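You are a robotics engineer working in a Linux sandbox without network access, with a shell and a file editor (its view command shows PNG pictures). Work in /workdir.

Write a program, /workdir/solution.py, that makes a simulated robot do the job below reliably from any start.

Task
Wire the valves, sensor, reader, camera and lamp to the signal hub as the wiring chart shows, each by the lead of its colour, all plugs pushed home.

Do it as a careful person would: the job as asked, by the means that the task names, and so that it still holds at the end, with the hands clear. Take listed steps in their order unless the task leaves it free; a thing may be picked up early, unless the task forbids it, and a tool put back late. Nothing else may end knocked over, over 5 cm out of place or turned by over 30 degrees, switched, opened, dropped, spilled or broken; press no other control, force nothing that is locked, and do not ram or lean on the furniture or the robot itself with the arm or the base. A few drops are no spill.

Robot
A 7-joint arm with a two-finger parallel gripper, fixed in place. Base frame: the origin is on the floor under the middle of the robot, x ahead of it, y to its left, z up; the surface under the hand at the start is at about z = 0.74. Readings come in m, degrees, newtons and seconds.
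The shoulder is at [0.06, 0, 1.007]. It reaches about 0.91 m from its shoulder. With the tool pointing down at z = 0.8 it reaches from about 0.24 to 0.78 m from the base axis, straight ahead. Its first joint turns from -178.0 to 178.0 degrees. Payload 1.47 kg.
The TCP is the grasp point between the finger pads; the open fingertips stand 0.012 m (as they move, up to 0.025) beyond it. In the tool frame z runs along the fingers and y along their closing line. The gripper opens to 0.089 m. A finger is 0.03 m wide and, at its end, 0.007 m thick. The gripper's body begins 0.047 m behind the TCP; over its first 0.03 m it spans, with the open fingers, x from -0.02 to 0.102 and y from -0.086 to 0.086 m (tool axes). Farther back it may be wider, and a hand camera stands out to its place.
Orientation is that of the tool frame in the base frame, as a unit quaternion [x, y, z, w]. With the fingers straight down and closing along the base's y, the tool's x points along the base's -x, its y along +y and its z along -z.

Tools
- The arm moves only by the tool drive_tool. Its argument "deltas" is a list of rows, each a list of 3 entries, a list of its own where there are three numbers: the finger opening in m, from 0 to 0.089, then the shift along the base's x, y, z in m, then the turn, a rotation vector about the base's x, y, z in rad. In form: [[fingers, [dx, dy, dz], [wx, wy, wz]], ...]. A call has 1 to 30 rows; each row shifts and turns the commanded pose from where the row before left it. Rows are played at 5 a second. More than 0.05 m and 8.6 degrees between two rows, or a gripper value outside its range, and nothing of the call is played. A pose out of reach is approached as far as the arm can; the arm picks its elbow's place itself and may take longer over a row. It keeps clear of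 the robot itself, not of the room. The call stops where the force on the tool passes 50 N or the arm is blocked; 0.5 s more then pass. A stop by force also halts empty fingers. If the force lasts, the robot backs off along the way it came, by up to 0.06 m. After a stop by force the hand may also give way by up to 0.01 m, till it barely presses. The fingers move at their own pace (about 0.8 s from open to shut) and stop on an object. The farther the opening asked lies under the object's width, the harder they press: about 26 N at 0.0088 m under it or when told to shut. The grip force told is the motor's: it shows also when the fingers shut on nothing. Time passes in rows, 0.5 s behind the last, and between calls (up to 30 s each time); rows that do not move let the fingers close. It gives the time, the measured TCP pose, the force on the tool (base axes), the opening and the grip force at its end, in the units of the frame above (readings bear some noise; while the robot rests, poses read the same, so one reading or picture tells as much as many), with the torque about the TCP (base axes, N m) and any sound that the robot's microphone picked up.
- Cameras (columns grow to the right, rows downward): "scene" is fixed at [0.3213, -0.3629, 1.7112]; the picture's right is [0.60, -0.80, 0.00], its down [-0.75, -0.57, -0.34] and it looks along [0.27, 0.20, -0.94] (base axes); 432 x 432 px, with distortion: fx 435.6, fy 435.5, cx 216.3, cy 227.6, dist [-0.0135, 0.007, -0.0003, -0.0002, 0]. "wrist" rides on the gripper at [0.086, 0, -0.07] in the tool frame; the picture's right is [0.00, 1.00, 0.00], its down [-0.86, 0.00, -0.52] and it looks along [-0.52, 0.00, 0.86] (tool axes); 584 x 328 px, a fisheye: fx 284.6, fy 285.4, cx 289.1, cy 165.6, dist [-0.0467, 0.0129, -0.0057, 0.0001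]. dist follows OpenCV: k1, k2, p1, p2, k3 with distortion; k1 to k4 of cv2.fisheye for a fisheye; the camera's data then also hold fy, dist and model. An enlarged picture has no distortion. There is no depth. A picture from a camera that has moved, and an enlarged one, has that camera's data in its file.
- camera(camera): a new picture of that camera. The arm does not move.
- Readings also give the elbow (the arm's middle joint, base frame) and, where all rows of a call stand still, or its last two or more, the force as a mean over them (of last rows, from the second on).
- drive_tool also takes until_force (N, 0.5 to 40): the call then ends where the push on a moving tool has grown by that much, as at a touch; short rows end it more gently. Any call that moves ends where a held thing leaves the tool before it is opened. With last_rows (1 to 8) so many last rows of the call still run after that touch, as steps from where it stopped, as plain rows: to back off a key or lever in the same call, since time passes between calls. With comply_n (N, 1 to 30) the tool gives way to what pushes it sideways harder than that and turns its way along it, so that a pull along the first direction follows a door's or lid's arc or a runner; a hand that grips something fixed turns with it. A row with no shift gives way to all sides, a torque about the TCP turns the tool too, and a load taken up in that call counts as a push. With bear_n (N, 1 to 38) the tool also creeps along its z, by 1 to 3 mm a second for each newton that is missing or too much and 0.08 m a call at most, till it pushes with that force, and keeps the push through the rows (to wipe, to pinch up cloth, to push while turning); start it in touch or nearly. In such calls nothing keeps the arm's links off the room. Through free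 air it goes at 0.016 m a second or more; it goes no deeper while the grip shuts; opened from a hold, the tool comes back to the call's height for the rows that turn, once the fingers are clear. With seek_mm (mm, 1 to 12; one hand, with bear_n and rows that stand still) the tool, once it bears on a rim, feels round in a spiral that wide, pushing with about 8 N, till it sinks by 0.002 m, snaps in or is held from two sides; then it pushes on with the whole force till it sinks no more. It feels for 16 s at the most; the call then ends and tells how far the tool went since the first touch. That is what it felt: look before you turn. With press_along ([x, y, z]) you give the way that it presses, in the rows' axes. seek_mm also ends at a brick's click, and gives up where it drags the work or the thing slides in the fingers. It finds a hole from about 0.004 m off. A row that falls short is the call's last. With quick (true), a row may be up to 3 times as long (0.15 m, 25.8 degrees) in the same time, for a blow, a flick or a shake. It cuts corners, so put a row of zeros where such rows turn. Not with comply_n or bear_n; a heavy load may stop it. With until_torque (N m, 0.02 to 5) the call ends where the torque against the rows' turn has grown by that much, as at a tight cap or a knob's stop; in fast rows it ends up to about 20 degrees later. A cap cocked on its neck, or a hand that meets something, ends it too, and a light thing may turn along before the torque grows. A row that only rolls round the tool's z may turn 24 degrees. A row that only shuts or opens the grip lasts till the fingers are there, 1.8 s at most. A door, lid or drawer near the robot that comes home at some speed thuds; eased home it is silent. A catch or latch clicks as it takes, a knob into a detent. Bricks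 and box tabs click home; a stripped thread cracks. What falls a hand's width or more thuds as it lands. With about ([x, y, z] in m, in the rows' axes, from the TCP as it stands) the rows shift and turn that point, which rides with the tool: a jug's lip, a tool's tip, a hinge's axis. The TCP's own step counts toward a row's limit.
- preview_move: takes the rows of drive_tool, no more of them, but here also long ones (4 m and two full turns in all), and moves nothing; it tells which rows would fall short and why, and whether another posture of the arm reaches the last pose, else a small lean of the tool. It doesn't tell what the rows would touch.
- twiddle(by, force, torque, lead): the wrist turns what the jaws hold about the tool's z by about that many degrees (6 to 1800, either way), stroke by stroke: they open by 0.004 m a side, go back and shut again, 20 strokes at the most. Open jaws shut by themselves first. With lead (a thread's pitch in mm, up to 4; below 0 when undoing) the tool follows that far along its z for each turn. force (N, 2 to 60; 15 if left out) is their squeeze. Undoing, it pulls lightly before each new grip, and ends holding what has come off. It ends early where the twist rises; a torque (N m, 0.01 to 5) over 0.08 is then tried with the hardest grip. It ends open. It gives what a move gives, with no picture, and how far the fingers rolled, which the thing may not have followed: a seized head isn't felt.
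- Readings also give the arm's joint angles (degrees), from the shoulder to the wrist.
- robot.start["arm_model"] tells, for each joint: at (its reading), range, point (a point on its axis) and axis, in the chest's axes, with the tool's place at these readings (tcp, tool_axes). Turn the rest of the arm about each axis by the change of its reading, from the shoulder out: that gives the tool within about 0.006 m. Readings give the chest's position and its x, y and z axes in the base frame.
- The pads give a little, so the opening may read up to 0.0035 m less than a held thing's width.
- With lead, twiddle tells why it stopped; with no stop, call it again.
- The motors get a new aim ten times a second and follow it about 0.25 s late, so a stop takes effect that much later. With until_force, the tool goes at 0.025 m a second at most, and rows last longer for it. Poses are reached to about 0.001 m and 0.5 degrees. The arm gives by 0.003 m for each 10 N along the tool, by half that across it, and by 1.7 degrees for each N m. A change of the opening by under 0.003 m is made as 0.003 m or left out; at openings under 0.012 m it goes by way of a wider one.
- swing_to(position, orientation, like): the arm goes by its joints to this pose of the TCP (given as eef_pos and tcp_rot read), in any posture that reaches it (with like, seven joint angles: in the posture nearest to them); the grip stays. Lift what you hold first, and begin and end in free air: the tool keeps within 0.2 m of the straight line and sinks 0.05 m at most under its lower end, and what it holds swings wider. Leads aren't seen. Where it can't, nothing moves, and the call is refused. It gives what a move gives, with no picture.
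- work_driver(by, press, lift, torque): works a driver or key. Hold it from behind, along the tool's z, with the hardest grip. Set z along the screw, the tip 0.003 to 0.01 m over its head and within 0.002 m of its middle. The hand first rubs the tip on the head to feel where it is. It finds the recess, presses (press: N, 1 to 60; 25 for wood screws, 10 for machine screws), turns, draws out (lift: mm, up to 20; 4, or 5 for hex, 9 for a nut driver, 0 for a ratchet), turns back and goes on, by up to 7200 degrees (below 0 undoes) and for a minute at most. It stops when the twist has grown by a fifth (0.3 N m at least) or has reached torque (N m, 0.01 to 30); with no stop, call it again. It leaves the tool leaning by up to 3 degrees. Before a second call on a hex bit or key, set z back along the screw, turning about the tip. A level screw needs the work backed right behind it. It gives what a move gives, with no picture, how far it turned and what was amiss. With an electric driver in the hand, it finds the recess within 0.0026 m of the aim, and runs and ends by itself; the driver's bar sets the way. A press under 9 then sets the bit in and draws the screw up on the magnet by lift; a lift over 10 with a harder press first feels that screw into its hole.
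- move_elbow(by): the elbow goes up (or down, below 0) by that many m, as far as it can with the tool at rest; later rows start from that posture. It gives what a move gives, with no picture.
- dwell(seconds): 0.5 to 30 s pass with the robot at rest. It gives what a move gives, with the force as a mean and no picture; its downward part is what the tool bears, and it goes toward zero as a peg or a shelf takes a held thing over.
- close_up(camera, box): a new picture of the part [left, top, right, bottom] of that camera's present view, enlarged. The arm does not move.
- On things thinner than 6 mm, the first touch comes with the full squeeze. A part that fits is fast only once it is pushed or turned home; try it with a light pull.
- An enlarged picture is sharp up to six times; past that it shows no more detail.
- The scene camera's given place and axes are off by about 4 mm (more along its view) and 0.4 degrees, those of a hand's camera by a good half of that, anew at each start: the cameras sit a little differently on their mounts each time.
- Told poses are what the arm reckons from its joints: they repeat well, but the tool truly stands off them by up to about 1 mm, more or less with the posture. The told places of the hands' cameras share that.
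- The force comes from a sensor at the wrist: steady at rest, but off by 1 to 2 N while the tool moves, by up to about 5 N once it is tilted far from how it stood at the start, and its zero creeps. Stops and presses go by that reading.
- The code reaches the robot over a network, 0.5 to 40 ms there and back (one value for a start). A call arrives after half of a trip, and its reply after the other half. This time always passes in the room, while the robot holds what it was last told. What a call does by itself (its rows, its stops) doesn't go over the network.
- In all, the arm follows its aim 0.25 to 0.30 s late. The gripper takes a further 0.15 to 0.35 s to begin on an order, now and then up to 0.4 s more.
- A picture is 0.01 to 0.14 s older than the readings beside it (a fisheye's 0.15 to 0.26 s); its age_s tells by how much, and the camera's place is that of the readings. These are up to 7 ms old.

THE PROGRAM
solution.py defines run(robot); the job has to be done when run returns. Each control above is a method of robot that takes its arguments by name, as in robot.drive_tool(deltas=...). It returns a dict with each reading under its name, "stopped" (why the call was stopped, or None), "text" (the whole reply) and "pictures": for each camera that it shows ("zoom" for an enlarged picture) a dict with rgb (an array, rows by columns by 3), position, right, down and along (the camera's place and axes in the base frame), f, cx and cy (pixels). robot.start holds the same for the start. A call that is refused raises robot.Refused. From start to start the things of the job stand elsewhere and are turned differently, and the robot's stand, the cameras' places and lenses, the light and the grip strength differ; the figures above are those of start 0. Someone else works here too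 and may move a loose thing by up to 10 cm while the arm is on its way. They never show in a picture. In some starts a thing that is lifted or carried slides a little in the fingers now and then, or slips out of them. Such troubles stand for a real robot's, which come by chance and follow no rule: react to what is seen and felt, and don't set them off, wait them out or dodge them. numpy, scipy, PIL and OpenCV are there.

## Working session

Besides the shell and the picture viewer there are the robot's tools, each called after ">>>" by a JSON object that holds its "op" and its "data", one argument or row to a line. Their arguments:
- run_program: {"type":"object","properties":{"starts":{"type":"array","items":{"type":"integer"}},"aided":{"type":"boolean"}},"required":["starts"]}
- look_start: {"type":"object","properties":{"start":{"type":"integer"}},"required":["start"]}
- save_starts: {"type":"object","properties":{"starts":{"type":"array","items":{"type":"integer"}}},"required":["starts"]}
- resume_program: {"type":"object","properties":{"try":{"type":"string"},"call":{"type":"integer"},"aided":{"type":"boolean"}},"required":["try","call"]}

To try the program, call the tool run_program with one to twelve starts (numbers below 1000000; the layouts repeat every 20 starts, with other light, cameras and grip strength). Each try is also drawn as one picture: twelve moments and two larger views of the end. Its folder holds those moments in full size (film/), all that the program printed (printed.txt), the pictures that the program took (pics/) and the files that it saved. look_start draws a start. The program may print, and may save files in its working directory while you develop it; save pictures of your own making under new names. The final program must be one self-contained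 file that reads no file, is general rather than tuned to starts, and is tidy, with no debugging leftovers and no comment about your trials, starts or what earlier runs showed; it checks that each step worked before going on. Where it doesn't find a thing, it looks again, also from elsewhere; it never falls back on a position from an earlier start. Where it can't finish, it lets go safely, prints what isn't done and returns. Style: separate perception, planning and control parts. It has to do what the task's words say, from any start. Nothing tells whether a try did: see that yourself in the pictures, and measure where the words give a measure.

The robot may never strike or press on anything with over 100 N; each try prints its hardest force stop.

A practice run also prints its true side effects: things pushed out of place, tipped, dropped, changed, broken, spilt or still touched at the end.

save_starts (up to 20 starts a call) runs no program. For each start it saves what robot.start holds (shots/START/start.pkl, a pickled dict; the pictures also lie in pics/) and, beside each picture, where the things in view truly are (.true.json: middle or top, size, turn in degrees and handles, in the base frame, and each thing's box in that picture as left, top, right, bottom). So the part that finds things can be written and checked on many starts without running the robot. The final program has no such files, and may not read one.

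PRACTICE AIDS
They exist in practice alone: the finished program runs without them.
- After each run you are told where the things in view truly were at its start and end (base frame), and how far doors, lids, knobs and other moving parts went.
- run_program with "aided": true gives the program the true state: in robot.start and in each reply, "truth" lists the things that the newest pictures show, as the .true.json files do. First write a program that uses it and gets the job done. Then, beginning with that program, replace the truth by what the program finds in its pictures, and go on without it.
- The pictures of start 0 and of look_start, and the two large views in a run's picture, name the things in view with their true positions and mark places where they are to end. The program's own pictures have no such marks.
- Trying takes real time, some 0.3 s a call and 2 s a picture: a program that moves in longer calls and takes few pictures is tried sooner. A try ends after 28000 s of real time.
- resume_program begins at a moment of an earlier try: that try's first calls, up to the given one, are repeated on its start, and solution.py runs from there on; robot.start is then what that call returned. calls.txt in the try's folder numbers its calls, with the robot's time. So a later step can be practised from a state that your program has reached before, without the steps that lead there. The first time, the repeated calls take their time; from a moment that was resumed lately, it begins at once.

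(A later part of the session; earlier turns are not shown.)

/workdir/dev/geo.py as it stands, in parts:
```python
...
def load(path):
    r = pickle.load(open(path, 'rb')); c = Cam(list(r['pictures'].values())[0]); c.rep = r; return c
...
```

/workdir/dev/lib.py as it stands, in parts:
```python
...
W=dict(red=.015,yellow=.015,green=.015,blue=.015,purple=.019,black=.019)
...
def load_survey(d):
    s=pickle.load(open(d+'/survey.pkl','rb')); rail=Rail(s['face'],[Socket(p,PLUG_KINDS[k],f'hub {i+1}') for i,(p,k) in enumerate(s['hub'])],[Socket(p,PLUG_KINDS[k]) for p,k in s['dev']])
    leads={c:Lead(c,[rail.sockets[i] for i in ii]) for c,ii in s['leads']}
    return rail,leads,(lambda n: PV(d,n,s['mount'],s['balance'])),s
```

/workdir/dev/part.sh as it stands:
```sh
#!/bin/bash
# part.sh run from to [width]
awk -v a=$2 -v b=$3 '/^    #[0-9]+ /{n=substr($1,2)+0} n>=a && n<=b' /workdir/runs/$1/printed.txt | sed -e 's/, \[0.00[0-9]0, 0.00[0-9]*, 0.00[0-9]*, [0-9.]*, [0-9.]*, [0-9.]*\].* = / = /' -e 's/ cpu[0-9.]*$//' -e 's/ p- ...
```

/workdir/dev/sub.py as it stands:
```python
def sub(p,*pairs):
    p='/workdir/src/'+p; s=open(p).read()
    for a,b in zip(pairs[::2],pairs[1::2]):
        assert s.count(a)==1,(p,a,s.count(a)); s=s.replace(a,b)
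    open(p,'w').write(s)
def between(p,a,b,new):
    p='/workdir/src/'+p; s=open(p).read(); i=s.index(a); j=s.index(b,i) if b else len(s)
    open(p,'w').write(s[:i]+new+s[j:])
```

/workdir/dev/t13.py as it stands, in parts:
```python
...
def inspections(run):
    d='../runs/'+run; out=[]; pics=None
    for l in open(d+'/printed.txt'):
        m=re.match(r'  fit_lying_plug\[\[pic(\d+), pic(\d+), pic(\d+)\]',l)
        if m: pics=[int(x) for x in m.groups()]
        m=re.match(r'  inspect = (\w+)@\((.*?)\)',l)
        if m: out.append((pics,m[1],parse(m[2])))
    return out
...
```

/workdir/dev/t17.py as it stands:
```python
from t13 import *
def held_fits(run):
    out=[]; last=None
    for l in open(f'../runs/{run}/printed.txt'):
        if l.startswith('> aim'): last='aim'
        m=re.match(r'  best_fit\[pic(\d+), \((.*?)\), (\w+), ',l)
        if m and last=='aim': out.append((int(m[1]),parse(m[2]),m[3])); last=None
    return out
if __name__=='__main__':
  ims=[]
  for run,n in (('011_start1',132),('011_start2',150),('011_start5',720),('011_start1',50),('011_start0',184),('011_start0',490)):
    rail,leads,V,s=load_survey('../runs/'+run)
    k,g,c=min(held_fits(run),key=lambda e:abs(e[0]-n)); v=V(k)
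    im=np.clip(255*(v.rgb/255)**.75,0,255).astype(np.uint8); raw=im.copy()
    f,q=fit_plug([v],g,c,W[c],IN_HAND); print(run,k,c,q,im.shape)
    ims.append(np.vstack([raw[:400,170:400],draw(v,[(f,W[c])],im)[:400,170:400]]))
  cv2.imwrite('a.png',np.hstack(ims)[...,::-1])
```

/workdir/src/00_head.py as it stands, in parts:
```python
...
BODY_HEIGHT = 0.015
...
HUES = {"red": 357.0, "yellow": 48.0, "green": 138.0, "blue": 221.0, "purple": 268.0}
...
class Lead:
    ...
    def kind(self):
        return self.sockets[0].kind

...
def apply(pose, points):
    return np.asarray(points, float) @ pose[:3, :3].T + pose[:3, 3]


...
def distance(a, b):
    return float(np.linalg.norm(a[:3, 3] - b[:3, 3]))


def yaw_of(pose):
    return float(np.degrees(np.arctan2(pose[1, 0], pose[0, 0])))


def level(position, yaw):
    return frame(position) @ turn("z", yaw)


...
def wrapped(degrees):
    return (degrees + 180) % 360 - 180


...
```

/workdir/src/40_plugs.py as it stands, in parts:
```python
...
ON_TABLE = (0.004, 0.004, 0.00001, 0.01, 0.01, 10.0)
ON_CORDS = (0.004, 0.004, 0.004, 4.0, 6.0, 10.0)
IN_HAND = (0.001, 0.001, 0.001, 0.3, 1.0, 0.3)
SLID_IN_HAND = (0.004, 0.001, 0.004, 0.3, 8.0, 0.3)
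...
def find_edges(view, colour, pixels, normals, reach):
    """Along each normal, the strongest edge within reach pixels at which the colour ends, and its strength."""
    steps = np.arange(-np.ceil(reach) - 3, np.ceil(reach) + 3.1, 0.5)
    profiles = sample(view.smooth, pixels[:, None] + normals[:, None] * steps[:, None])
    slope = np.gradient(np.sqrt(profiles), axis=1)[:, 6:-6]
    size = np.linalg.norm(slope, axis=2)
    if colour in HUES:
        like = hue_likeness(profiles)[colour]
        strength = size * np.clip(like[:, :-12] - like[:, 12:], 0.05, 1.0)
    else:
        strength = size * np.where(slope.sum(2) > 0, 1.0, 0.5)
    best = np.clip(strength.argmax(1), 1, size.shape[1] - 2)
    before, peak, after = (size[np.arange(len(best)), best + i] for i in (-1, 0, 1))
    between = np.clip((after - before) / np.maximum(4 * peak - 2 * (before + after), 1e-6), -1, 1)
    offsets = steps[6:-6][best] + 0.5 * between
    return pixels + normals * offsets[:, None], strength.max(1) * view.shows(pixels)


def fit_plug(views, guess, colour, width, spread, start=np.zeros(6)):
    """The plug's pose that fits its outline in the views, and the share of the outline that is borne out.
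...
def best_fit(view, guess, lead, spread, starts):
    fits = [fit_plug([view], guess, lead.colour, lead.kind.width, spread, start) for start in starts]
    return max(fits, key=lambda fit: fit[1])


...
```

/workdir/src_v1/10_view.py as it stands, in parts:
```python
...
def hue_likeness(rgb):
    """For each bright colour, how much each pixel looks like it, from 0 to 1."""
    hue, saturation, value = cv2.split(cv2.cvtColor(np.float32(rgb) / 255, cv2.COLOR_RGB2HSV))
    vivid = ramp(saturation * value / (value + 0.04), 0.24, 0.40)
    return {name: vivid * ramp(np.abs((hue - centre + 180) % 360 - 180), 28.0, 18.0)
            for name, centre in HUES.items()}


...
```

View /workdir/dev/a.png

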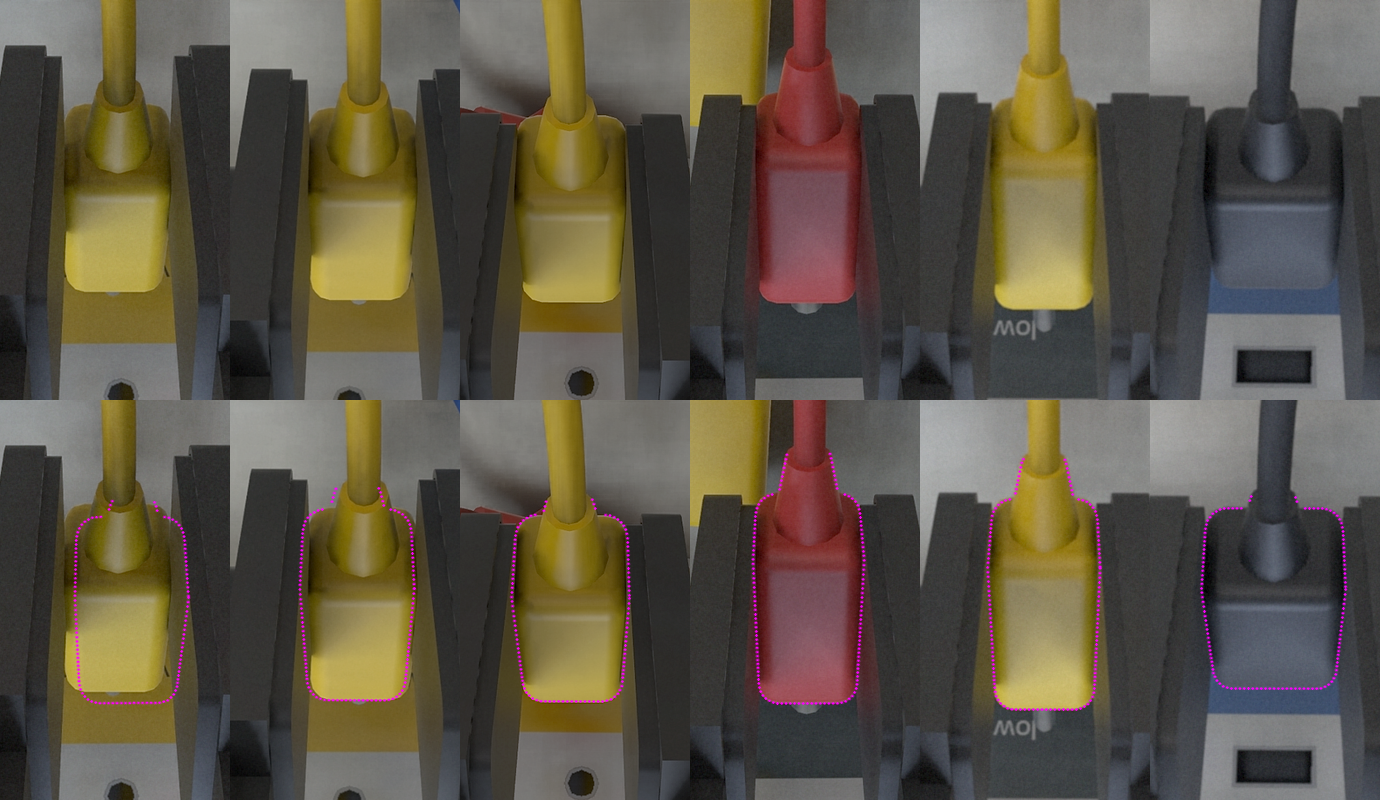

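```bash
cd /workdir/dev; python - <<'E'
from sub import *
sub('40_plugs.py','''    if colour in HUES:
        like = hue_likeness(profiles)[colour]
        strength = size * np.clip(like[:, :-12] - like[:, 12:], 0.05, 1.0)
    else:
        strength = size * np.where(slope.sum(2) > 0, 1.0, 0.5)
''','''    brighter = slope.sum(2) > 0
    if colour in HUES:
        like = hue_likeness(profiles)[colour]
        inside, outside = like[:, :-12], like[:, 12:]
        strength = size * np.maximum(inside - outside, np.where(brighter, 0.05, 0.6 * inside))
    else:
        strength = size * np.where(brighter, 1.0, 0.5)
''')
E
cat > t18.py <<'E'
from t17 import *
import sys
run=sys.argv[1]
rail,leads,V,s=load_survey('../runs/'+run); ims=[]
for k,g,c in held_fits(run):
    if c!='yellow' and k>700: continue
    if c=='yellow' and k>420: continue
    v=V(k); lead=leads[c]
    taken=best_fit(v,g,lead,IN_HAND,[np.zeros(6)])
    starts = [(0, 0, up, 0, np.radians(pitch), 0) for up, pitch in itertools.product((0, -0.003, 0.003, -0.007, -0.011), (0, -12, 12))]
    slid=best_fit(v,g,lead,SLID_IN_HAND,starts)
    tr=[t for t in pickle.load(open(f'../runs/{run}/t{k:04d}.pkl','rb')) if t['name']==c+' plug']
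    tr=min(tr,key=lambda t:np.linalg.norm(t['centre']-g[:3,3])) if tr else None
    def err(p):
        if tr is None: return ''
        mid=apply(p,((lead.kind.tip-.043)/2,0,0)); pitch=np.degrees(np.arcsin(-p[2,0]))
        return f"err{np.round((mid-tr['centre'])*1e3,1)} p{pitch:.0f}/{tr['tilt']-90}"
    print(k,c,f'taken {taken[1]:.2f}',err(taken[0]),f'| slid {slid[1]:.2f}',err(slid[0]))
E
python t18.py 011_start1 > /tmp/a & python t18.py 011_start0 > /tmp/b; wait; cat /tmp/a /tmp/b
```

```text
53 red taken 0.52 err[-0.4 -1.3 -0.2] p-0/0 | slid 0.60 err[ 1.9 -1.3 -2.6] p-5/0
104 red taken 0.66 err[-0.2 -1.4  0.7] p-0/0 | slid 0.67 err[ 0.9 -1.4 -0. ] p-1/0
132 yellow taken 0.58 err[-1.5 -1.2  0.8] p-0/1 | slid 0.60 err[ 0.2 -1.1 -0.2] p-2/1
143 yellow taken 0.24 err[-2.1  0.7  7.5] p0/7 | slid 0.52 err[-7.4  0.4 13.7] p4/7
152 yellow taken 0.38 err[-2.4  0.7 13.6] p0/10 | slid 0.51 err[-8.1  0.2 11. ] p12/10
185 yellow taken 0.64 err[-0.2 -0.9  0.4] p-1/0 | slid 0.64 err[-0.9 -0.9  0.8] p-0/0
228 yellow taken 0.52 err[-0.6 -1.4 -0.1] p-0/0 | slid 0.58 err[-2.1 -1.5  0.6] p1/0
239 yellow taken 0.47 err[-6.2 -1.3  7.8] p-0/3 | slid 0.68 err[-10.7  -1.4  14.2] p15/3
247 yellow taken 0.55 err[-9.  -1.1  9. ] p-1/6 | slid 0.61 err[-9.5 -1.1 10. ] p4/6
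275 yellow taken 0.54 err[ 0.3 -1.2  0.1] p-0/0 | slid 0.63 err[ 2.9 -1.2 -1.2] p-2/0
285 yellow taken 0.54 err[-5.5 -0.7  8.8] p0/3 | slid 0.68 err[-9.4 -0.7 12.9] p16/3
293 yellow taken 0.48 err[-6.1 -1.1 11.3] p-0/3 | slid 0.67 err[-9.5 -1.2 14.6] p12/3
346 yellow taken 0.47 err[ 0.1 -1.3 -0.5] p-0/0 | slid 0.59 err[-3.5 -1.4  1.4] p2/0
358 yellow taken 0.32 err[-5.7 -1.   7.8] p-0/-1 | slid 0.64 err[-9.4 -1.  16.4] p13/-1
367 yellow taken 0.56 err[-8.7 -0.9 12.7] p-1/1 | slid 0.67 err[-11.   -0.9  15.9] p11/1
394 blue taken 0.43 err[-0.7 -0.9  0.7] p-1/3 | slid 0.62 err[ 3.2 -0.8 -2. ] p-6/3
447 blue taken 0.50 err[-0.  -0.8  1.1] p-0/0 | slid 0.73 err[ 4.8 -1.  -1.5] p-4/0
502 purple taken 0.73  | slid 0.79 
672 green taken 0.74 err[ 0.4 -1.4 -0.7] p-1/0 | slid 0.86 err[ 2.4 -1.4 -1.9] p-3/0
71 red taken 0.55 err[-1.7  0.1  0. ] p-0/0 | slid 0.58 err[ 2.5  0.3 -2.1] p-4/0
99 red taken 0.53 err[-1.5  0.2  0.4] p-1/0 | slid 0.58 err[-0.1  0.2 -0.9] p-3/0
126 blue taken 0.66 err[-0.8  0.6  0.1] p-1/0 | slid 0.68 err[ 1.3  0.5 -1.4] p-4/0
155 blue taken 0.44 err[-1.5  0.1  0.6] p-1/0 | slid 0.58 err[-4.4  0.2  2. ] p1/0
188 yellow taken 0.53 err[-1.2  0.7  0.3] p-1/0 | slid 0.61 err[-4.   0.7  2.6] p2/0
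197 yellow taken 0.61 err[-4.5  0.5  3. ] p0/3 | slid 0.62 err[-5.1  0.5  3.5] p1/3
306 purple taken 0.64  | slid 0.61 
490 black taken 0.82 err[-1.   1.5 -1.3] p-1/0 | slid 0.84 err[ 0.2  1.5 -1.9] p-2/0
535 black taken 0.88 err[-0.4  1.4 -1.5] p-2/0 | slid 0.95 err[ 0.3  1.4 -2.2] p-3/0
561 green taken 0.68 err[-1.5  1.3 -0.3] p-1/0 | slid 0.77 err[ 0.4  1.2 -2.1] p-4/0
625 green taken 0.59 err[-1.   1.4 -1. ] p-0/0 | slid 0.79 err[ 2.   1.3 -2.5] p-2/0
662 blue taken 0.45 err[-5.1  1.1  0.7] p-1/3 | slid 0.50 err[-8.1  1.3  2.4] p0/3
```

```bash
cd /workdir/dev; cat > t19.py <<'E'
from t13 import *
import sys
for run in sys.argv[1:]:
  rail,leads,V,s=load_survey('../runs/'+run); seen=[]
  for pics,c,p in inspections(run):
    if c=='purple' or any(c==c2 and distance(p,q)<.004 for c2,q in seen): continue
    seen.append((c,p)); lead=leads[c]; views=[V(k) for k in pics]
    tr=[t for k in pics for t in pickle.load(open(f'../runs/{run}/t{k:04d}.pkl','rb')) if t['name']==c+' plug']
    if not tr: continue
    tr=min(tr,key=lambda t:np.linalg.norm(t['centre']-apply(p,(-.016,0,0))))
    flat0=level((*p[:2,3],rail.table+BODY_HEIGHT/2),yaw_of(p))
    free,a=fit_plug(views,flat0,c,W[c],ON_CORDS); flat,b=fit_plug(views,flat0,c,W[c],ON_TABLE); one,d=fit_plug(views[-1:],flat0,c,W[c],ON_TABLE)
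    ends=(apply(free,[(0,0,0),(-.032,0,0)])[:,2]-.0075-rail.table)*1e3
    e=lambda f: np.round((apply(f,((lead.kind.tip-.043)/2,0,0))-tr['centre'])[:2]*1e3,1)
    print(run[-1],pics[0],c[:3],f'true z{tr["centre"][2]*1e3:.0f} t{tr["tilt"]} | free {a:.2f} {ends.round(1)} flat {b:.2f} r{a/b:.2f}',e(flat),f'one {d:.2f}',e(one),f'yaw{wrapped(yaw_of(one)-tr["yaw"]-90):.1f}')
E
python t19.py 011_start1 011_start2 > /tmp/a & python t19.py 011_start0 011_start5 > /tmp/b; wait; cat /tmp/a /tmp/b | awk '{ if ($5!="z747" || NR%3==0) print }'; cat /tmp/a /tmp/b | wc -l
```

```text
1 75 red true z747 t90 | free 0.77 [-0.3 -1.1] flat 0.61 r1.26 [-0.3 -0.8] one 0.87 [-0.5 -1. ] yaw-0.5
1 173 yel true z747 t90 | free 0.72 [0.4 0. ] flat 0.68 r1.06 [ 0.3 -0.9] one 0.62 [ 0.3 -0.9] yaw-0.2
1 305 yel true z747 t90 | free 0.75 [-0.1 -0.5] flat 0.72 r1.04 [ 0.2 -1.5] one 0.75 [ 0.3 -1.7] yaw0.1
1 382 blu true z747 t90 | free 0.63 [1.7 2.4] flat 0.63 r0.99 [-0.3 -1.1] one 0.89 [-0.5 -1.1] yaw-0.4
1 631 gre true z747 t90 | free 0.51 [1.4 1.6] flat 0.52 r0.98 [-0.  -1.3] one 0.78 [-0.4 -1.2] yaw-0.5
1 755 red true z753 t67 | free 0.84 [ 0.  12.6] flat 0.32 r2.59 [ 1.  -0.6] one 0.45 [-1.1 -0.2] yaw178.6
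1 763 red true z751 t78 | free 0.86 [0.  6.4] flat 0.28 r3.03 [ 0.  -2.5] one 0.58 [-1.7 -2.5] yaw-88.0
1 793 red true z750 t80 | free 0.59 [-0.4  5.9] flat 0.31 r1.93 [ 0.6 -1.3] one 0.75 [-0.4 -1.1] yaw179.3
1 823 yel true z747 t90 | free 0.80 [0.7 1. ] flat 0.71 r1.13 [ 0.2 -1.1] one 0.85 [ 0.6 -1.2] yaw0.4
1 886 yel true z747 t90 | free 0.79 [ 0.2 -0.4] flat 0.84 r0.95 [ 0.1 -0.7] one 0.90 [ 0.  -0.7] yaw-0.1
1 1078 bla true z747 t90 | free 0.62 [0.5 0.3] flat 0.61 r1.02 [-0.5 -1.3] one 0.82 [-0.7 -1.3] yaw0.5
1 1107 bla true z747 t90 | free 0.55 [1.3 2.4] flat 0.36 r1.50 [-0.8 -1.1] one 0.95 [-0.9 -1.1] yaw0.1
2 35 red true z747 t90 | free 0.83 [-1.1 -1.8] flat 0.51 r1.63 [-0.8 -1.3] one 0.98 [-0.9 -1. ] yaw0.4
2 86 red true z747 t90 | free 0.75 [0.3 0.1] flat 0.71 r1.06 [-0.5  2. ] one 0.77 [-0.3  1.9] yaw0.6
2 188 yel true z747 t90 | free 0.70 [-1.1 -1.5] flat 0.32 r2.18 [-1.2 -0.7] one 0.62 [-0.7 -0.6] yaw-0.4
2 217 yel true z747 t90 | free 0.67 [ 0.2 -0.1] flat 0.62 r1.07 [-0.4 -0.7] one 0.85 [-0.2 -0.7] yaw-0.1
2 299 yel true z747 t90 | free 0.69 [-1.5 -1.7] flat 0.31 r2.23 [-0.1 -1.9] one 0.83 [ 0.4 -1.4] yaw0.1
2 403 blu true z747 t90 | free 0.83 [ 0.  -0.5] flat 0.86 r0.97 [-0.3 -0.6] one 0.89 [-0.3 -0.5] yaw0.0
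2 466 blu true z747 t90 | free 0.67 [ 0.4 -1.2] flat 0.62 r1.09 [-1.5  1.9] one 0.93 [-1.2  2. ] yaw0.7
2 517 blu true z747 t90 | free 0.78 [ 1.  -0.2] flat 0.68 r1.14 [-0.6  1.2] one 0.98 [-0.4  1.3] yaw0.6
2 656 bla true z747 t90 | free 0.68 [ 0. -1.] flat 0.56 r1.22 [-0.1  1.3] one 0.99 [0.1 1. ] yaw-0.2
2 711 gre true z747 t90 | free 0.76 [-0.  -0.4] flat 0.73 r1.04 [1.  0.6] one 0.96 [1.1 0.5] yaw-0.1
2 867 yel true z747 t90 | free 0.61 [-0.9 -1.4] flat 0.52 r1.17 [-1.3 -1.9] one 0.66 [ 0.1 -1. ] yaw0.1
2 1055 blu true z747 t90 | free 0.69 [ 0.4 -0.1] flat 0.70 r0.98 [-1.6  1.4] one 0.95 [-1.6  1.4] yaw0.2
2 1123 blu true z747 t90 | free 0.67 [0.5 1. ] flat 0.65 r1.04 [-1.1  1.8] one 0.90 [-1.   1.7] yaw0.1
2 1247 yel true z747 t90 | free 0.48 [-0.8 -1.2] flat 0.54 r0.90 [-1.4 -1.3] one 0.73 [-0.3 -0.4] yaw0.2
2 1276 yel true z747 t90 | free 0.79 [-0.7 -1.1] flat 0.54 r1.47 [-0.7 -0.8] one 0.79 [-0.7 -0.6] yaw0.2
0 41 red true z747 t90 | free 0.68 [ 0.  -0.1] flat 0.67 r1.01 [-0.4  0.4] one 0.89 [-0.8  0.6] yaw-0.3
0 113 blu true z747 t90 | free 0.63 [0.9 1.3] flat 0.48 r1.33 [-0.2  0.8] one 0.84 [-0.1  0.8] yaw-0.6
0 176 yel true z747 t90 | free 0.86 [0.7 0.1] flat 0.81 r1.07 [-0.6  0.3] one 0.81 [-0.5  0.3] yaw0.0
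0 432 bla true z747 t90 | free 0.83 [-1.  -0.2] flat 0.62 r1.33 [-1.7  0.7] one 0.82 [-2.1  0.7] yaw0.1
0 575 gre true z747 t90 | free 0.62 [-0.9 -0.9] flat 0.57 r1.08 [-2.   1.5] one 0.89 [-2.   1.4] yaw0.3
0 684 red true z749 t86 | free 0.84 [0.4 1.4] flat 0.69 r1.22 [-0.   0.5] one 0.71 [-0.1  0.4] yaw-0.3
0 770 blu true z762 t90 | free 0.24 [-1.6 -3.7] flat 0.19 r1.29 [2.8 0. ] one 0.30 [ 6.3 -2.4] yaw-1.7
0 966 red true z747 t90 | free 0.61 [0.2 0.3] flat 0.49 r1.24 [-0.8  0.8] one 0.64 [-1.1  0.9] yaw-0.1
0 983 red true z749 t84 | free 0.51 [0.6 4.8] flat 0.49 r1.05 [ 0.  -0.2] one 0.74 [-0.4 -0.1] yaw-0.5
0 995 red true z749 t85 | free 0.55 [1.4 3.8] flat 0.52 r1.07 [-0.1  0.2] one 0.81 [-0.4  0.3] yaw-0.3
0 1024 red true z747 t90 | free 0.79 [0.7 0.2] flat 0.73 r1.08 [-0.9  0.2] one 0.92 [-1.4  0.5] yaw0.0
5 36 red true z747 t90 | free 0.82 [0.6 0.5] flat 0.71 r1.15 [ 0.1 -1.2] one 0.94 [-0.2 -1.2] yaw0.3
5 115 blu true z747 t90 | free 0.69 [1.1 1.4] flat 0.57 r1.20 [-0.1 -1.2] one 0.67 [ 0.1 -1.3] yaw-0.7
5 178 yel true z747 t90 | free 0.66 [1.7 1.8] flat 0.48 r1.38 [ 0.  -1.3] one 0.71 [ 0.2 -1.3] yaw0.2
5 348 bla true z747 t90 | free 0.77 [-0.4 -0.4] flat 0.76 r1.01 [ 0.1 -1.8] one 0.97 [ 0.1 -2. ] yaw0.5
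5 417 bla true z747 t90 | free 0.83 [-0.5 -0.5] flat 0.83 r1.01 [ 0.  -1.8] one 0.95 [-0.  -1.8] yaw-0.2
5 495 gre true z747 t90 | free 0.76 [ 0.  -0.1] flat 0.76 r1.00 [ 0.3 -1.6] one 0.97 [ 0.5 -1.7] yaw-0.1
5 577 red true z748 t90 | free 0.92 [-0.3 -0.6] flat 0.87 r1.06 [ 1.  -1.2] one 0.84 [ 0.9 -1.1] yaw0.3
5 621 yel true z747 t90 | free 0.62 [ 0.2 -0.4] flat 0.65 r0.95 [ 0.6 -1. ] one 0.64 [ 0.4 -0.8] yaw0.7
5 691 yel true z764 t101 | free 0.70 [16.  12.3] flat 0.21 r3.31 [ 4.2 -2.3] one 0.28 [ 4.7 -2. ] yaw-0.9
5 708 yel true z747 t90 | free 0.71 [0.7 0.2] flat 0.65 r1.10 [ 0.1 -1.5] one 0.92 [ 0.3 -1.8] yaw-0.8
124
```

```bash
cd /workdir; dev/part.sh 011_start0 625 660 175 | grep -v "^> \(aim\|insert\|push_home\|withdraw\|let_go\)"
```

```text
#625 close_up 0 {'box': [210, 171, 362, 323]} 1.9s TRUE (693,-155,780 y0 t89) (663,-401,771 y0 t90)
  best_fit[pic625, (678.0,-399.4,771.1 y0.2 p0.2 r0.1), green = [(678.7,-399.6,770.0 y0.2 p-0.1 r0.1), 0.6222]
  best_fit[pic625, (678.0,-399.4,771.1 y0.2 p0.2 r0.1), green = [(681.3,-399.6,769.2 y0.2 p-1.8 r0.1), 0.8207]
  aim = [(-20.7,-0.3,33.3 y-179.9 p-18.5 r180.0), (708.4,-399.6,779.3 y0.0)]
#626 3 (655.3,-399.5,804.2 y0.0 p-18.8 r0.0) F[0.  1.  0.5] o14.9 
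#627 3 (660.7,-399.3,804.7 y0.0 p-18.8 r0.0) F[0.  0.8 0.6] o14.9 
#628 2 (666.0,-399.6,803.6 y0.0 p-18.8 r0.0) F[0.  0.8 0.6] o14.9 
#629 12 {'bear_n': 22.0} (681.2,-399.6,803.6 y0.1 p-17.9 r0.6) F[-16.6    8.68   4.45] o15.2 heard: snap
#630 3 (681.3,-399.3,803.4 y-0.3 p-18.2 r-0.2) F[-5.51  0.9   0.56] o15.2 
#631 3 (681.3,-399.3,803.4 y-0.3 p-18.2 r-0.2) F[-5.53  0.93  0.59] o15.2 
#632 3 (681.3,-399.3,803.4 y-0.2 p-18.3 r-0.3) F[-4.12  0.21  0.42] o15.2 
  push_home = True
#633 3 (681.2,-399.3,803.3 y-0.2 p-18.3 r-0.3) F[-0.15  0.61  0.81] o23.2 
#634 5 (663.8,-397.3,861.5 y-0.2 p-18.6 r0.0) F[0.  0.5 0.8] o23.2 
> check [green, the green lead's device] [2045s]
> plug_at [green, the green lead's device] [2045s]
#635 3 (671.3,-398.3,865.9 y0.2 p-17.0 r-0.3) F[0.03 0.65 0.79] o23.2 
#636 close_up 0 {'box': [223, 85, 349, 211]} 1.6s TRUE (693,-155,780 y0 t89) (693,-401,781 y0 t88)
  best_fit[pic636, (708.4,-399.0,779.7 y0.0), green = [(709.1,-399.5,779.3 y-0.3 p1.5 r-0.1), 0.9846]
  plug_at = (709.1,-399.5,779.3 y-0.3 p1.5 r-0.1)
> check [green, the green lead's device] [2047s]
> plug_at [green, the green lead's device] [2047s]
#637 3 (671.8,-399.2,864.8 y0.2 p-17.0 r-0.3) F[-0.06  0.68  0.77] o23.2 
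#638 close_up 0 {'box': [223, 84, 351, 212]} 1.5s TRUE (693,-155,780 y0 t89) (693,-401,781 y0 t88)
  best_fit[pic638, (708.4,-399.0,779.7 y0.0), green = [(709.1,-399.7,779.3 y-0.2 p1.4 r-0.2), 0.9769]
  plug_at = (709.1,-399.7,779.3 y-0.2 p1.4 r-0.2)
> check [purple, the purple lead's device] [2050s]
> plug_at [purple, the purple lead's device] [2050s]
#639 4 (670.0,-331.6,866.1 y-0.2 p-17.1 r0.5) F[-0.33  0.83  0.74] o23.2 
#640 close_up 0 {'box': [223, 86, 349, 212]} 1.5s TRUE (695,-195,780 y0 t90) (574,-304,747 y-35 t90)
  best_fit[pic640, (708.4,-331.3,779.7 y0.0), purple = [(712.3,-331.4,779.8 y0.2 p0.2 r0.0), 0.0366]
> check [black, the black lead's device] [2053s]
> plug_at [black, the black lead's device] [2053s]
#641 4 (672.0,-263.4,865.2 y0.4 p-17.0 r-0.1) F[-0.13  0.95  0.77] o23.2 
#642 close_up 0 {'box': [222, 84, 350, 212]} 1.6s TRUE (693,-115,780 y0 t89) (693,-265,780 y-1 t90)
  best_fit[pic642, (708.3,-263.5,779.7 y0.0), black = [(709.0,-264.1,779.0 y-0.7 p0.3 r0.2), 0.9859]
  plug_at = (709.0,-264.1,779.0 y-0.7 p0.3 r0.2)
> check [purple, hub 6] [2056s]
> plug_at [purple, hub 6] [2056s]
#643 4 (670.3,-193.9,865.8 y-0.2 p-17.0 r-0.2) F[-0.18  0.87  0.64] o23.2 
#644 close_up 0 {'box': [225, 86, 351, 212]} 1.7s TRUE (695,-195,780 y0 t90) (574,-304,747 y-35 t90)
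  best_fit[pic644, (708.2,-193.6,779.7 y0.0), purple = [(706.3,-194.3,780.1 y-0.1 p0.4 r-0.0), 0.9211]
  plug_at = (706.3,-194.3,780.1 y-0.1 p0.4 r-0.0)
> check [green, hub 5] [2059s]
> plug_at [green, hub 5] [2059s]
#645 4 (671.4,-153.8,866.0 y0.3 p-17.0 r-0.2) F[-0.15  0.85  0.84] o23.2 
#646 close_up 0 {'box': [224, 84, 350, 210]} 1.6s TRUE (693,-155,780 y0 t89) (693,-401,781 y0 t88)
  best_fit[pic646, (708.2,-153.7,779.7 y0.0), green = [(707.5,-153.8,779.9 y0.6 p1.3 r0.1), 0.9621]
  plug_at = (707.5,-153.8,779.9 y0.6 p1.3 r0.1)
> check [black, hub 4] [2062s]
> plug_at [black, hub 4] [2062s]
#647 3 (671.1,-113.8,865.3 y-0.2 p-16.8 r0.3) F[-0.07  1.16  0.76] o23.2 
#648 close_up 0 {'box': [223, 86, 349, 212]} 1.4s TRUE (693,-115,780 y0 t89) (693,-265,780 y-1 t90)
  best_fit[pic648, (708.2,-113.8,779.7 y0.0), black = [(708.0,-113.8,779.1 y0.5 p1.8 r0.2), 0.8719]
  plug_at = (708.0,-113.8,779.1 y0.5 p1.8 r0.2)
> check [yellow, hub 3] [2065s]
> plug_at [yellow, hub 3] [2065s]
#649 3 (671.1,-73.8,865.5 y0.1 p-17.1 r-0.0) F[-0.01  0.92  0.79] o23.2 
#650 close_up 0 {'box': [223, 85, 349, 211]} 1.7s TRUE (671,0,747 y14 t90) (695,-75,780 y0 t91)
  best_fit[pic650, (708.1,-73.9,779.7 y0.0), yellow = [(706.6,-73.6,780.2 y0.0 p-0.3 r0.1), 0.9478]
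  plug_at = (706.6,-73.6,780.2 y0.0 p-0.3 r0.1)
> check [red, hub 2] [2068s]
> plug_at [red, hub 2] [2068s]
#651 3 (670.4,-33.6,865.0 y0.1 p-17.1 r-0.1) F[-0.17  0.97  0.78] o23.2 
#652 close_up 0 {'box': [223, 86, 349, 212]} 1.5s TRUE (693,202,780 y1 t90) (673,-30,748 y-13 t87)
  best_fit[pic652, (708.1,-33.9,779.7 y0.0), red = [(703.7,-34.2,779.7 y1.0 p-0.3 r-0.0), 0.0526]
> check [blue, hub 1] [2071s]
> plug_at [blue, hub 1] [2071s]
#653 3 (671.3,6.2,866.1 y-0.3 p-16.8 r0.3) F[-0.19  0.99  0.61] o23.2 
#654 close_up 0 {'box': [223, 85, 349, 211]} 1.6s TRUE (692,5,778 y1 t95)
  best_fit[pic654, (708.1,6.0,779.7 y0.0), blue = [(703.9,6.2,780.0 y1.0 p-1.8 r-0.6), 0.8905]
  plug_at = (703.9,6.2,780.0 y1.0 p-1.8 r-0.6)
> take [blue, (703.9,6.2,780.0 y1.0 p-1.8 r-0.6), Grip((675.8,5.7,800.2 y1.0 p-17.0 r0.0) o23.0 t15.0 c0.00)] [2074s]
#655 2 (661.4,5.0,847.7 y1.3 p-16.9 r0.0) F[-0.2  0.5  0.6] o23.2 
#656 6 {'until_force': 4.0} (669.3,5.4,821.2 y1.4 p-17.1 r-0.3) F[-0.1  0.5  0.9] o23.2 
#657 8 {'until_force': 3.0} (675.2,5.7,800.3 y1.4 p-17.1 r-0.3) F[-0.2  0.6  0.9] o23.2 
#658 3 (675.0,6.0,800.1 y1.1 p-17.1 r-0.2) F[-0.36  1.06  0.8 ] o15.2 
  take = (-21.7,0.0,27.7 y180.0 p-15.4 r180.0)
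#659 1 {'until_force': 20.0} (662.5,5.4,800.8 y1.1 p-17.1 r-0.3) F[0.  0.5 0.8] o15.2 heard: pop
#660 1 {'until_force': 6.0} (648.5,6.3,791.6 y0.4 p-15.3 r-0.0) F[-0.3  0.6  0.7] o15.2 
```

```bash
cd /workdir; dev/part.sh 011_start0 900 935 175 | grep -v "^> \(aim\|insert\|push_home\|withdraw\|let_go\)"
```

```text
#900 3 (678.6,-331.9,814.3 y-0.0 p-7.1 r0.3) F[-11.62   1.73   1.76] o19.2 
#901 3 (678.4,-331.8,814.1 y-0.0 p-7.5 r0.1) F[-6.68  0.15  0.35] o19.2 
#902 3 (678.1,-331.5,814.0 y-0.1 p-7.7 r-0.1) F[-2.74 -1.57 -0.48] o19.2 
#903 3 (678.2,-331.7,814.2 y-0.0 p-7.7 r0.1) F[-3.14 -0.08  0.02] o19.2 
  push_home = False
#904 1 {'until_force': 20.0} (663.4,-330.3,814.2 y0.2 p-8.0 r0.3) F[0.4 0.9 0.8] o19.2 
#905 4 {'until_force': 6.0} (645.0,-331.0,798.0 y-0.3 p-16.9 r-0.2) F[0.3 1.3 1.1] o19.2 
#906 1 (645.0,-330.9,797.5 y-0.3 p-16.9 r-0.2) F[0.25 1.21 1.02] o19.2 
#907 close_up 0 {'box': [212, 170, 360, 318]} 1.9s TRUE (695,-195,780 y0 t90)
  best_fit[pic907, (674.5,-331.2,771.0 y-0.1 p0.2 r-0.1), purple = [(673.9,-331.5,770.3 y-0.1 p0.2 r-0.1), 0.3791]
  best_fit[pic907, (674.5,-331.2,771.0 y-0.1 p0.2 r-0.1), purple = [(673.2,-331.6,768.8 y-0.2 p4.4 r-0.1), 0.6299]
  aim = [(-18.7,-0.4,35.7 y179.8 p-21.3 r-179.8), (708.4,-331.6,779.3 y0.0)]
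#908 3 (651.8,-331.2,805.9 y0.2 p-21.7 r-0.0) F[0.3 1.3 0.9] o18.9 
#909 3 (657.1,-331.6,805.6 y0.2 p-21.7 r-0.0) F[0.3 1.2 1. ] o18.9 
#910 2 (661.6,-331.4,805.7 y0.2 p-21.7 r-0.0) F[0.1 1.2 0.9] o18.9 
#911 2 {'bear_n': 22.0, 'seek_mm': 6} (676.4,-331.9,806.4 y0.3 p-19.3 r0.3) F[-6.96  2.95  2.58] o18.9 the tool went since the first touch: [0.005, -0.0002, 0.0013] | stopped 
#912 12 {'bear_n': 32.0} (682.4,-332.1,805.6 y-0.1 p-18.2 r1.2) F[-27.81  12.57   7.37] o19.2 heard: snap
#913 3 (682.1,-331.5,805.3 y-0.2 p-18.8 r0.5) F[ 0.   -2.69 -2.88] o19.2 
#914 3 (682.1,-331.7,805.3 y0.0 p-18.8 r0.6) F[-2.84 -0.6  -0.87] o19.2 
  push_home = True
#915 3 (684.2,-329.6,807.2 y0.2 p-19.1 r0.4) F[-1.75  0.38 -0.09] o26.7 
#916 4 (664.1,-330.1,863.3 y0.2 p-19.1 r0.4) F[0.  0.5 0.5] o26.7 
> check [purple, the purple lead's device] [2964s]
> plug_at [purple, the purple lead's device] [2964s]
#917 3 (671.3,-331.8,865.6 y0.2 p-17.0 r0.2) F[-0.13  0.75  0.35] o26.7 
#918 close_up 0 {'box': [224, 85, 350, 211]} 1.8s TRUE (695,-195,780 y0 t90)
  best_fit[pic918, (708.4,-331.3,779.7 y0.0), purple = [(708.3,-331.5,780.1 y0.0 p0.9 r0.0), 0.9579]
  plug_at = (708.3,-331.5,780.1 y0.0 p0.9 r0.0)
> check [green, the green lead's device] [2968s]
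> plug_at [green, the green lead's device] [2968s]
#919 4 (674.3,-393.0,862.6 y0.2 p-17.1 r0.3) F[ 0.32  9.18 -1.79] o27.9 
#920 close_up 0 {'box': [211, 83, 341, 213]} 1.7s TRUE (692,-164,781 y23 t88) (693,-401,781 y0 t88)
  best_fit[pic920, (708.4,-399.0,779.7 y0.0), green = [(708.9,-399.5,779.3 y-0.1 p1.4 r-0.0), 0.7136]
  plug_at = (708.9,-399.5,779.3 y-0.1 p1.4 r-0.0)
> check [purple, the purple lead's device] [2973s]
> plug_at [purple, the purple lead's device] [2973s]
#921 4 (668.2,-337.6,868.5 y-0.0 p-16.9 r-0.5) F[-0.25  0.93  0.6 ] o26.7 
#922 close_up 0 {'box': [236, 86, 360, 210]} 1.8s TRUE (695,-195,780 y0 t90)
  best_fit[pic922, (708.4,-331.3,779.7 y0.0), purple = [(708.0,-331.5,780.1 y0.0 p0.7 r-0.1), 0.9929]
  plug_at = (708.0,-331.5,780.1 y0.0 p0.7 r-0.1)
> check [black, the black lead's device] [2977s]
> plug_at [black, the black lead's device] [2977s]
#923 4 (671.1,-263.4,865.2 y-0.1 p-16.9 r-0.3) F[-0.58 -0.01  0.13] o27.3 
#924 close_up 0 {'box': [224, 86, 350, 212]} 1.7s TRUE (693,-115,780 y1 t90) (693,-265,780 y-1 t90)
  best_fit[pic924, (708.3,-263.5,779.7 y0.0), black = [(708.3,-263.0,779.0 y-0.6 p0.2 r0.1), 0.9751]
  plug_at = (708.3,-263.0,779.0 y-0.6 p0.2 r0.1)
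> check [purple, hub 6] [2982s]
> plug_at [purple, hub 6] [2982s]
#925 4 (671.2,-194.0,866.0 y0.1 p-17.2 r0.1) F[-0.12  0.23  0.68] o27.3 
#926 close_up 0 {'box': [224, 84, 350, 210]} 1.8s TRUE (695,-195,780 y0 t90)
  best_fit[pic926, (708.2,-193.6,779.7 y0.0), purple = [(707.5,-193.5,780.2 y-0.1 p-0.2 r0.0), 0.9856]
  plug_at = (707.5,-193.5,780.2 y-0.1 p-0.2 r0.0)
> check [green, hub 5] [2986s]
> plug_at [green, hub 5] [2986s]
#927 4 (671.3,-154.0,865.9 y0.0 p-16.8 r-0.1) F[-0.22 -0.99  0.35] o27.3 
#928 close_up 0 {'box': [224, 85, 350, 211]} 1.7s TRUE (687,-152,778 y-6 t94) (691,-396,782 y-12 t85)
  best_fit[pic928, (708.2,-153.7,779.7 y0.0), green = [(700.2,-152.4,780.0 y-5.1 p0.5 r-1.5), 0.5150]
  plug_at = (700.2,-152.4,780.0 y-5.1 p0.5 r-1.5)
> take [green, (700.2,-152.4,780.0 y-5.1 p0.5 r-1.5), Grip((672.1,-149.9,801.0 y-5.1 p-17.0 r-0.0) o23.0 t15.0 c0.00)] [2991s]
#929 2 (658.1,-147.9,848.8 y-5.0 p-17.1 r0.1) F[ 0.3 -0.1  0.8] o23.6 
#930 6 {'until_force': 4.0} (665.8,-149.0,821.7 y-4.9 p-17.0 r0.2) F[0.4 0.4 1.2] o23.2 
#931 8 {'until_force': 3.0} (671.2,-149.8,801.1 y-5.0 p-17.0 r0.1) F[0.2 0.3 1.2] o23.2 
#932 3 (671.3,-149.3,801.0 y-4.8 p-17.0 r0.1) F[0.28 1.21 1.2 ] o15.2 
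  take = (-21.6,0.0,28.6 y180.0 p-17.6 r180.0)
#933 1 {'until_force': 20.0} (662.1,-150.4,801.2 y-5.3 p-17.0 r0.1) F[0.3 0.2 1.1] o15.2 heard: pop
#934 2 {'until_force': 6.0} (648.7,-153.3,791.0 y0.3 p-17.2 r0.2) F[0.2 0.3 1.1] o15.2 
#935 1 (648.6,-153.6,790.9 y0.3 p-17.2 r0.2) F[0.34 0.4  0.99] o15.2 
```

```bash
cd /workdir; python - <<'E'
import pickle,glob
last=None
for f in sorted(glob.glob('runs/011_start2/t*.pkl')):
    for t in pickle.load(open(f,'rb')):
        if t['name']=='red plug' and t['centre'][2]>.77:
            key='H' if t['centre'][1]<.2 else 'D'
            v=(key,round(t['centre'][0]*1e3),round(t['centre'][2]*1e3),t['tilt'],t.get('yaw'))
            globals().setdefault('seen',{})
            if seen.get(key)!=v[:2]: print(f[-8:-4],v); seen[key]=v[:2]
E
grep -c "heard" runs/011_start2/printed.txt; grep -o "heard: [a-z, ]*" runs/011_start*/printed.txt | cut -d: -f2- | sort | uniq -c; head -c 1500 runs/011_start2/calls.txt
```

```text
0053 ('H', 663, 771, 90, -90.0)
0063 ('H', 693, 779, 93, -90.0)
0132 ('D', 693, 780, 90, -89.0)
0418 ('D', 690, 780, 89, -91.0)
10
      7 heard: pop
      2 heard: pop 
      1 heard: pop, pop
     48 heard: snap
      3 heard: snap 
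1 6.2 s swing_to
2 7.9 s drive_tool
3 7.9 s camera
4 10.6 s drive_tool
5 10.6 s close_up
6 12.6 s drive_tool
7 12.6 s close_up
8 14.4 s drive_tool
9 14.4 s close_up
10 16.3 s drive_tool
11 16.3 s close_up
12 18.4 s drive_tool
13 26.1 s swing_to
14 28.4 s drive_tool
15 28.4 s close_up
16 30.5 s drive_tool
17 30.5 s close_up
18 33.9 s drive_tool
19 33.9 s close_up
20 36.1 s drive_tool
21 44.1 s swing_to
22 46.3 s drive_tool
23 46.3 s close_up
24 69.2 s drive_tool
25 69.2 s camera
26 73.0 s drive_tool
27 73.0 s camera
28 77.2 s drive_tool
29 77.2 s camera
30 80.4 s drive_tool
31 80.4 s camera
32 83.0 s drive_tool
33 91.6 s swing_to
34 93.7 s drive_tool
35 93.8 s close_up
36 95.3 s drive_tool
37 95.4 s close_up
38 97.4 s drive_tool
39 97.4 s close_up
40 103.7 s drive_tool
41 103.7 s close_up
42 105.3 s drive_tool
43 105.3 s close_up
44 107.1 s drive_tool
45 107.1 s close_up
46 112.3 s drive_tool
47 114.1 s drive_tool
48 116.2 s drive_tool
49 118.0 s drive_tool
50 127.5 s drive_tool
51 129.6 s drive_tool
52 130.3 s drive_tool
53 130.3 s close_up
54 132.1 s drive_tool
55 133.1 s drive_tool
56 134.2 s drive_tool
57 137.2 s drive_tool
58 138.3 s drive_tool
59 139.4 s drive_tool
60 141.4 s drive_tool
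61 142.7 s drive_tool
62 143.9 s drive_tool
63 143.9 s close_up
64 146.1 s drive_tool
65 146.1 s camera
66 148.2 s drive_tool
67 148.2 s close_up
68 149.8 s drive_tool
69 149.8 s close_up
70 151.4 s drive_tool
71 151.4 s close_up
72 159.0 s drive_tool
73 160.8 s drive_tool
74 162.9 s driv
```

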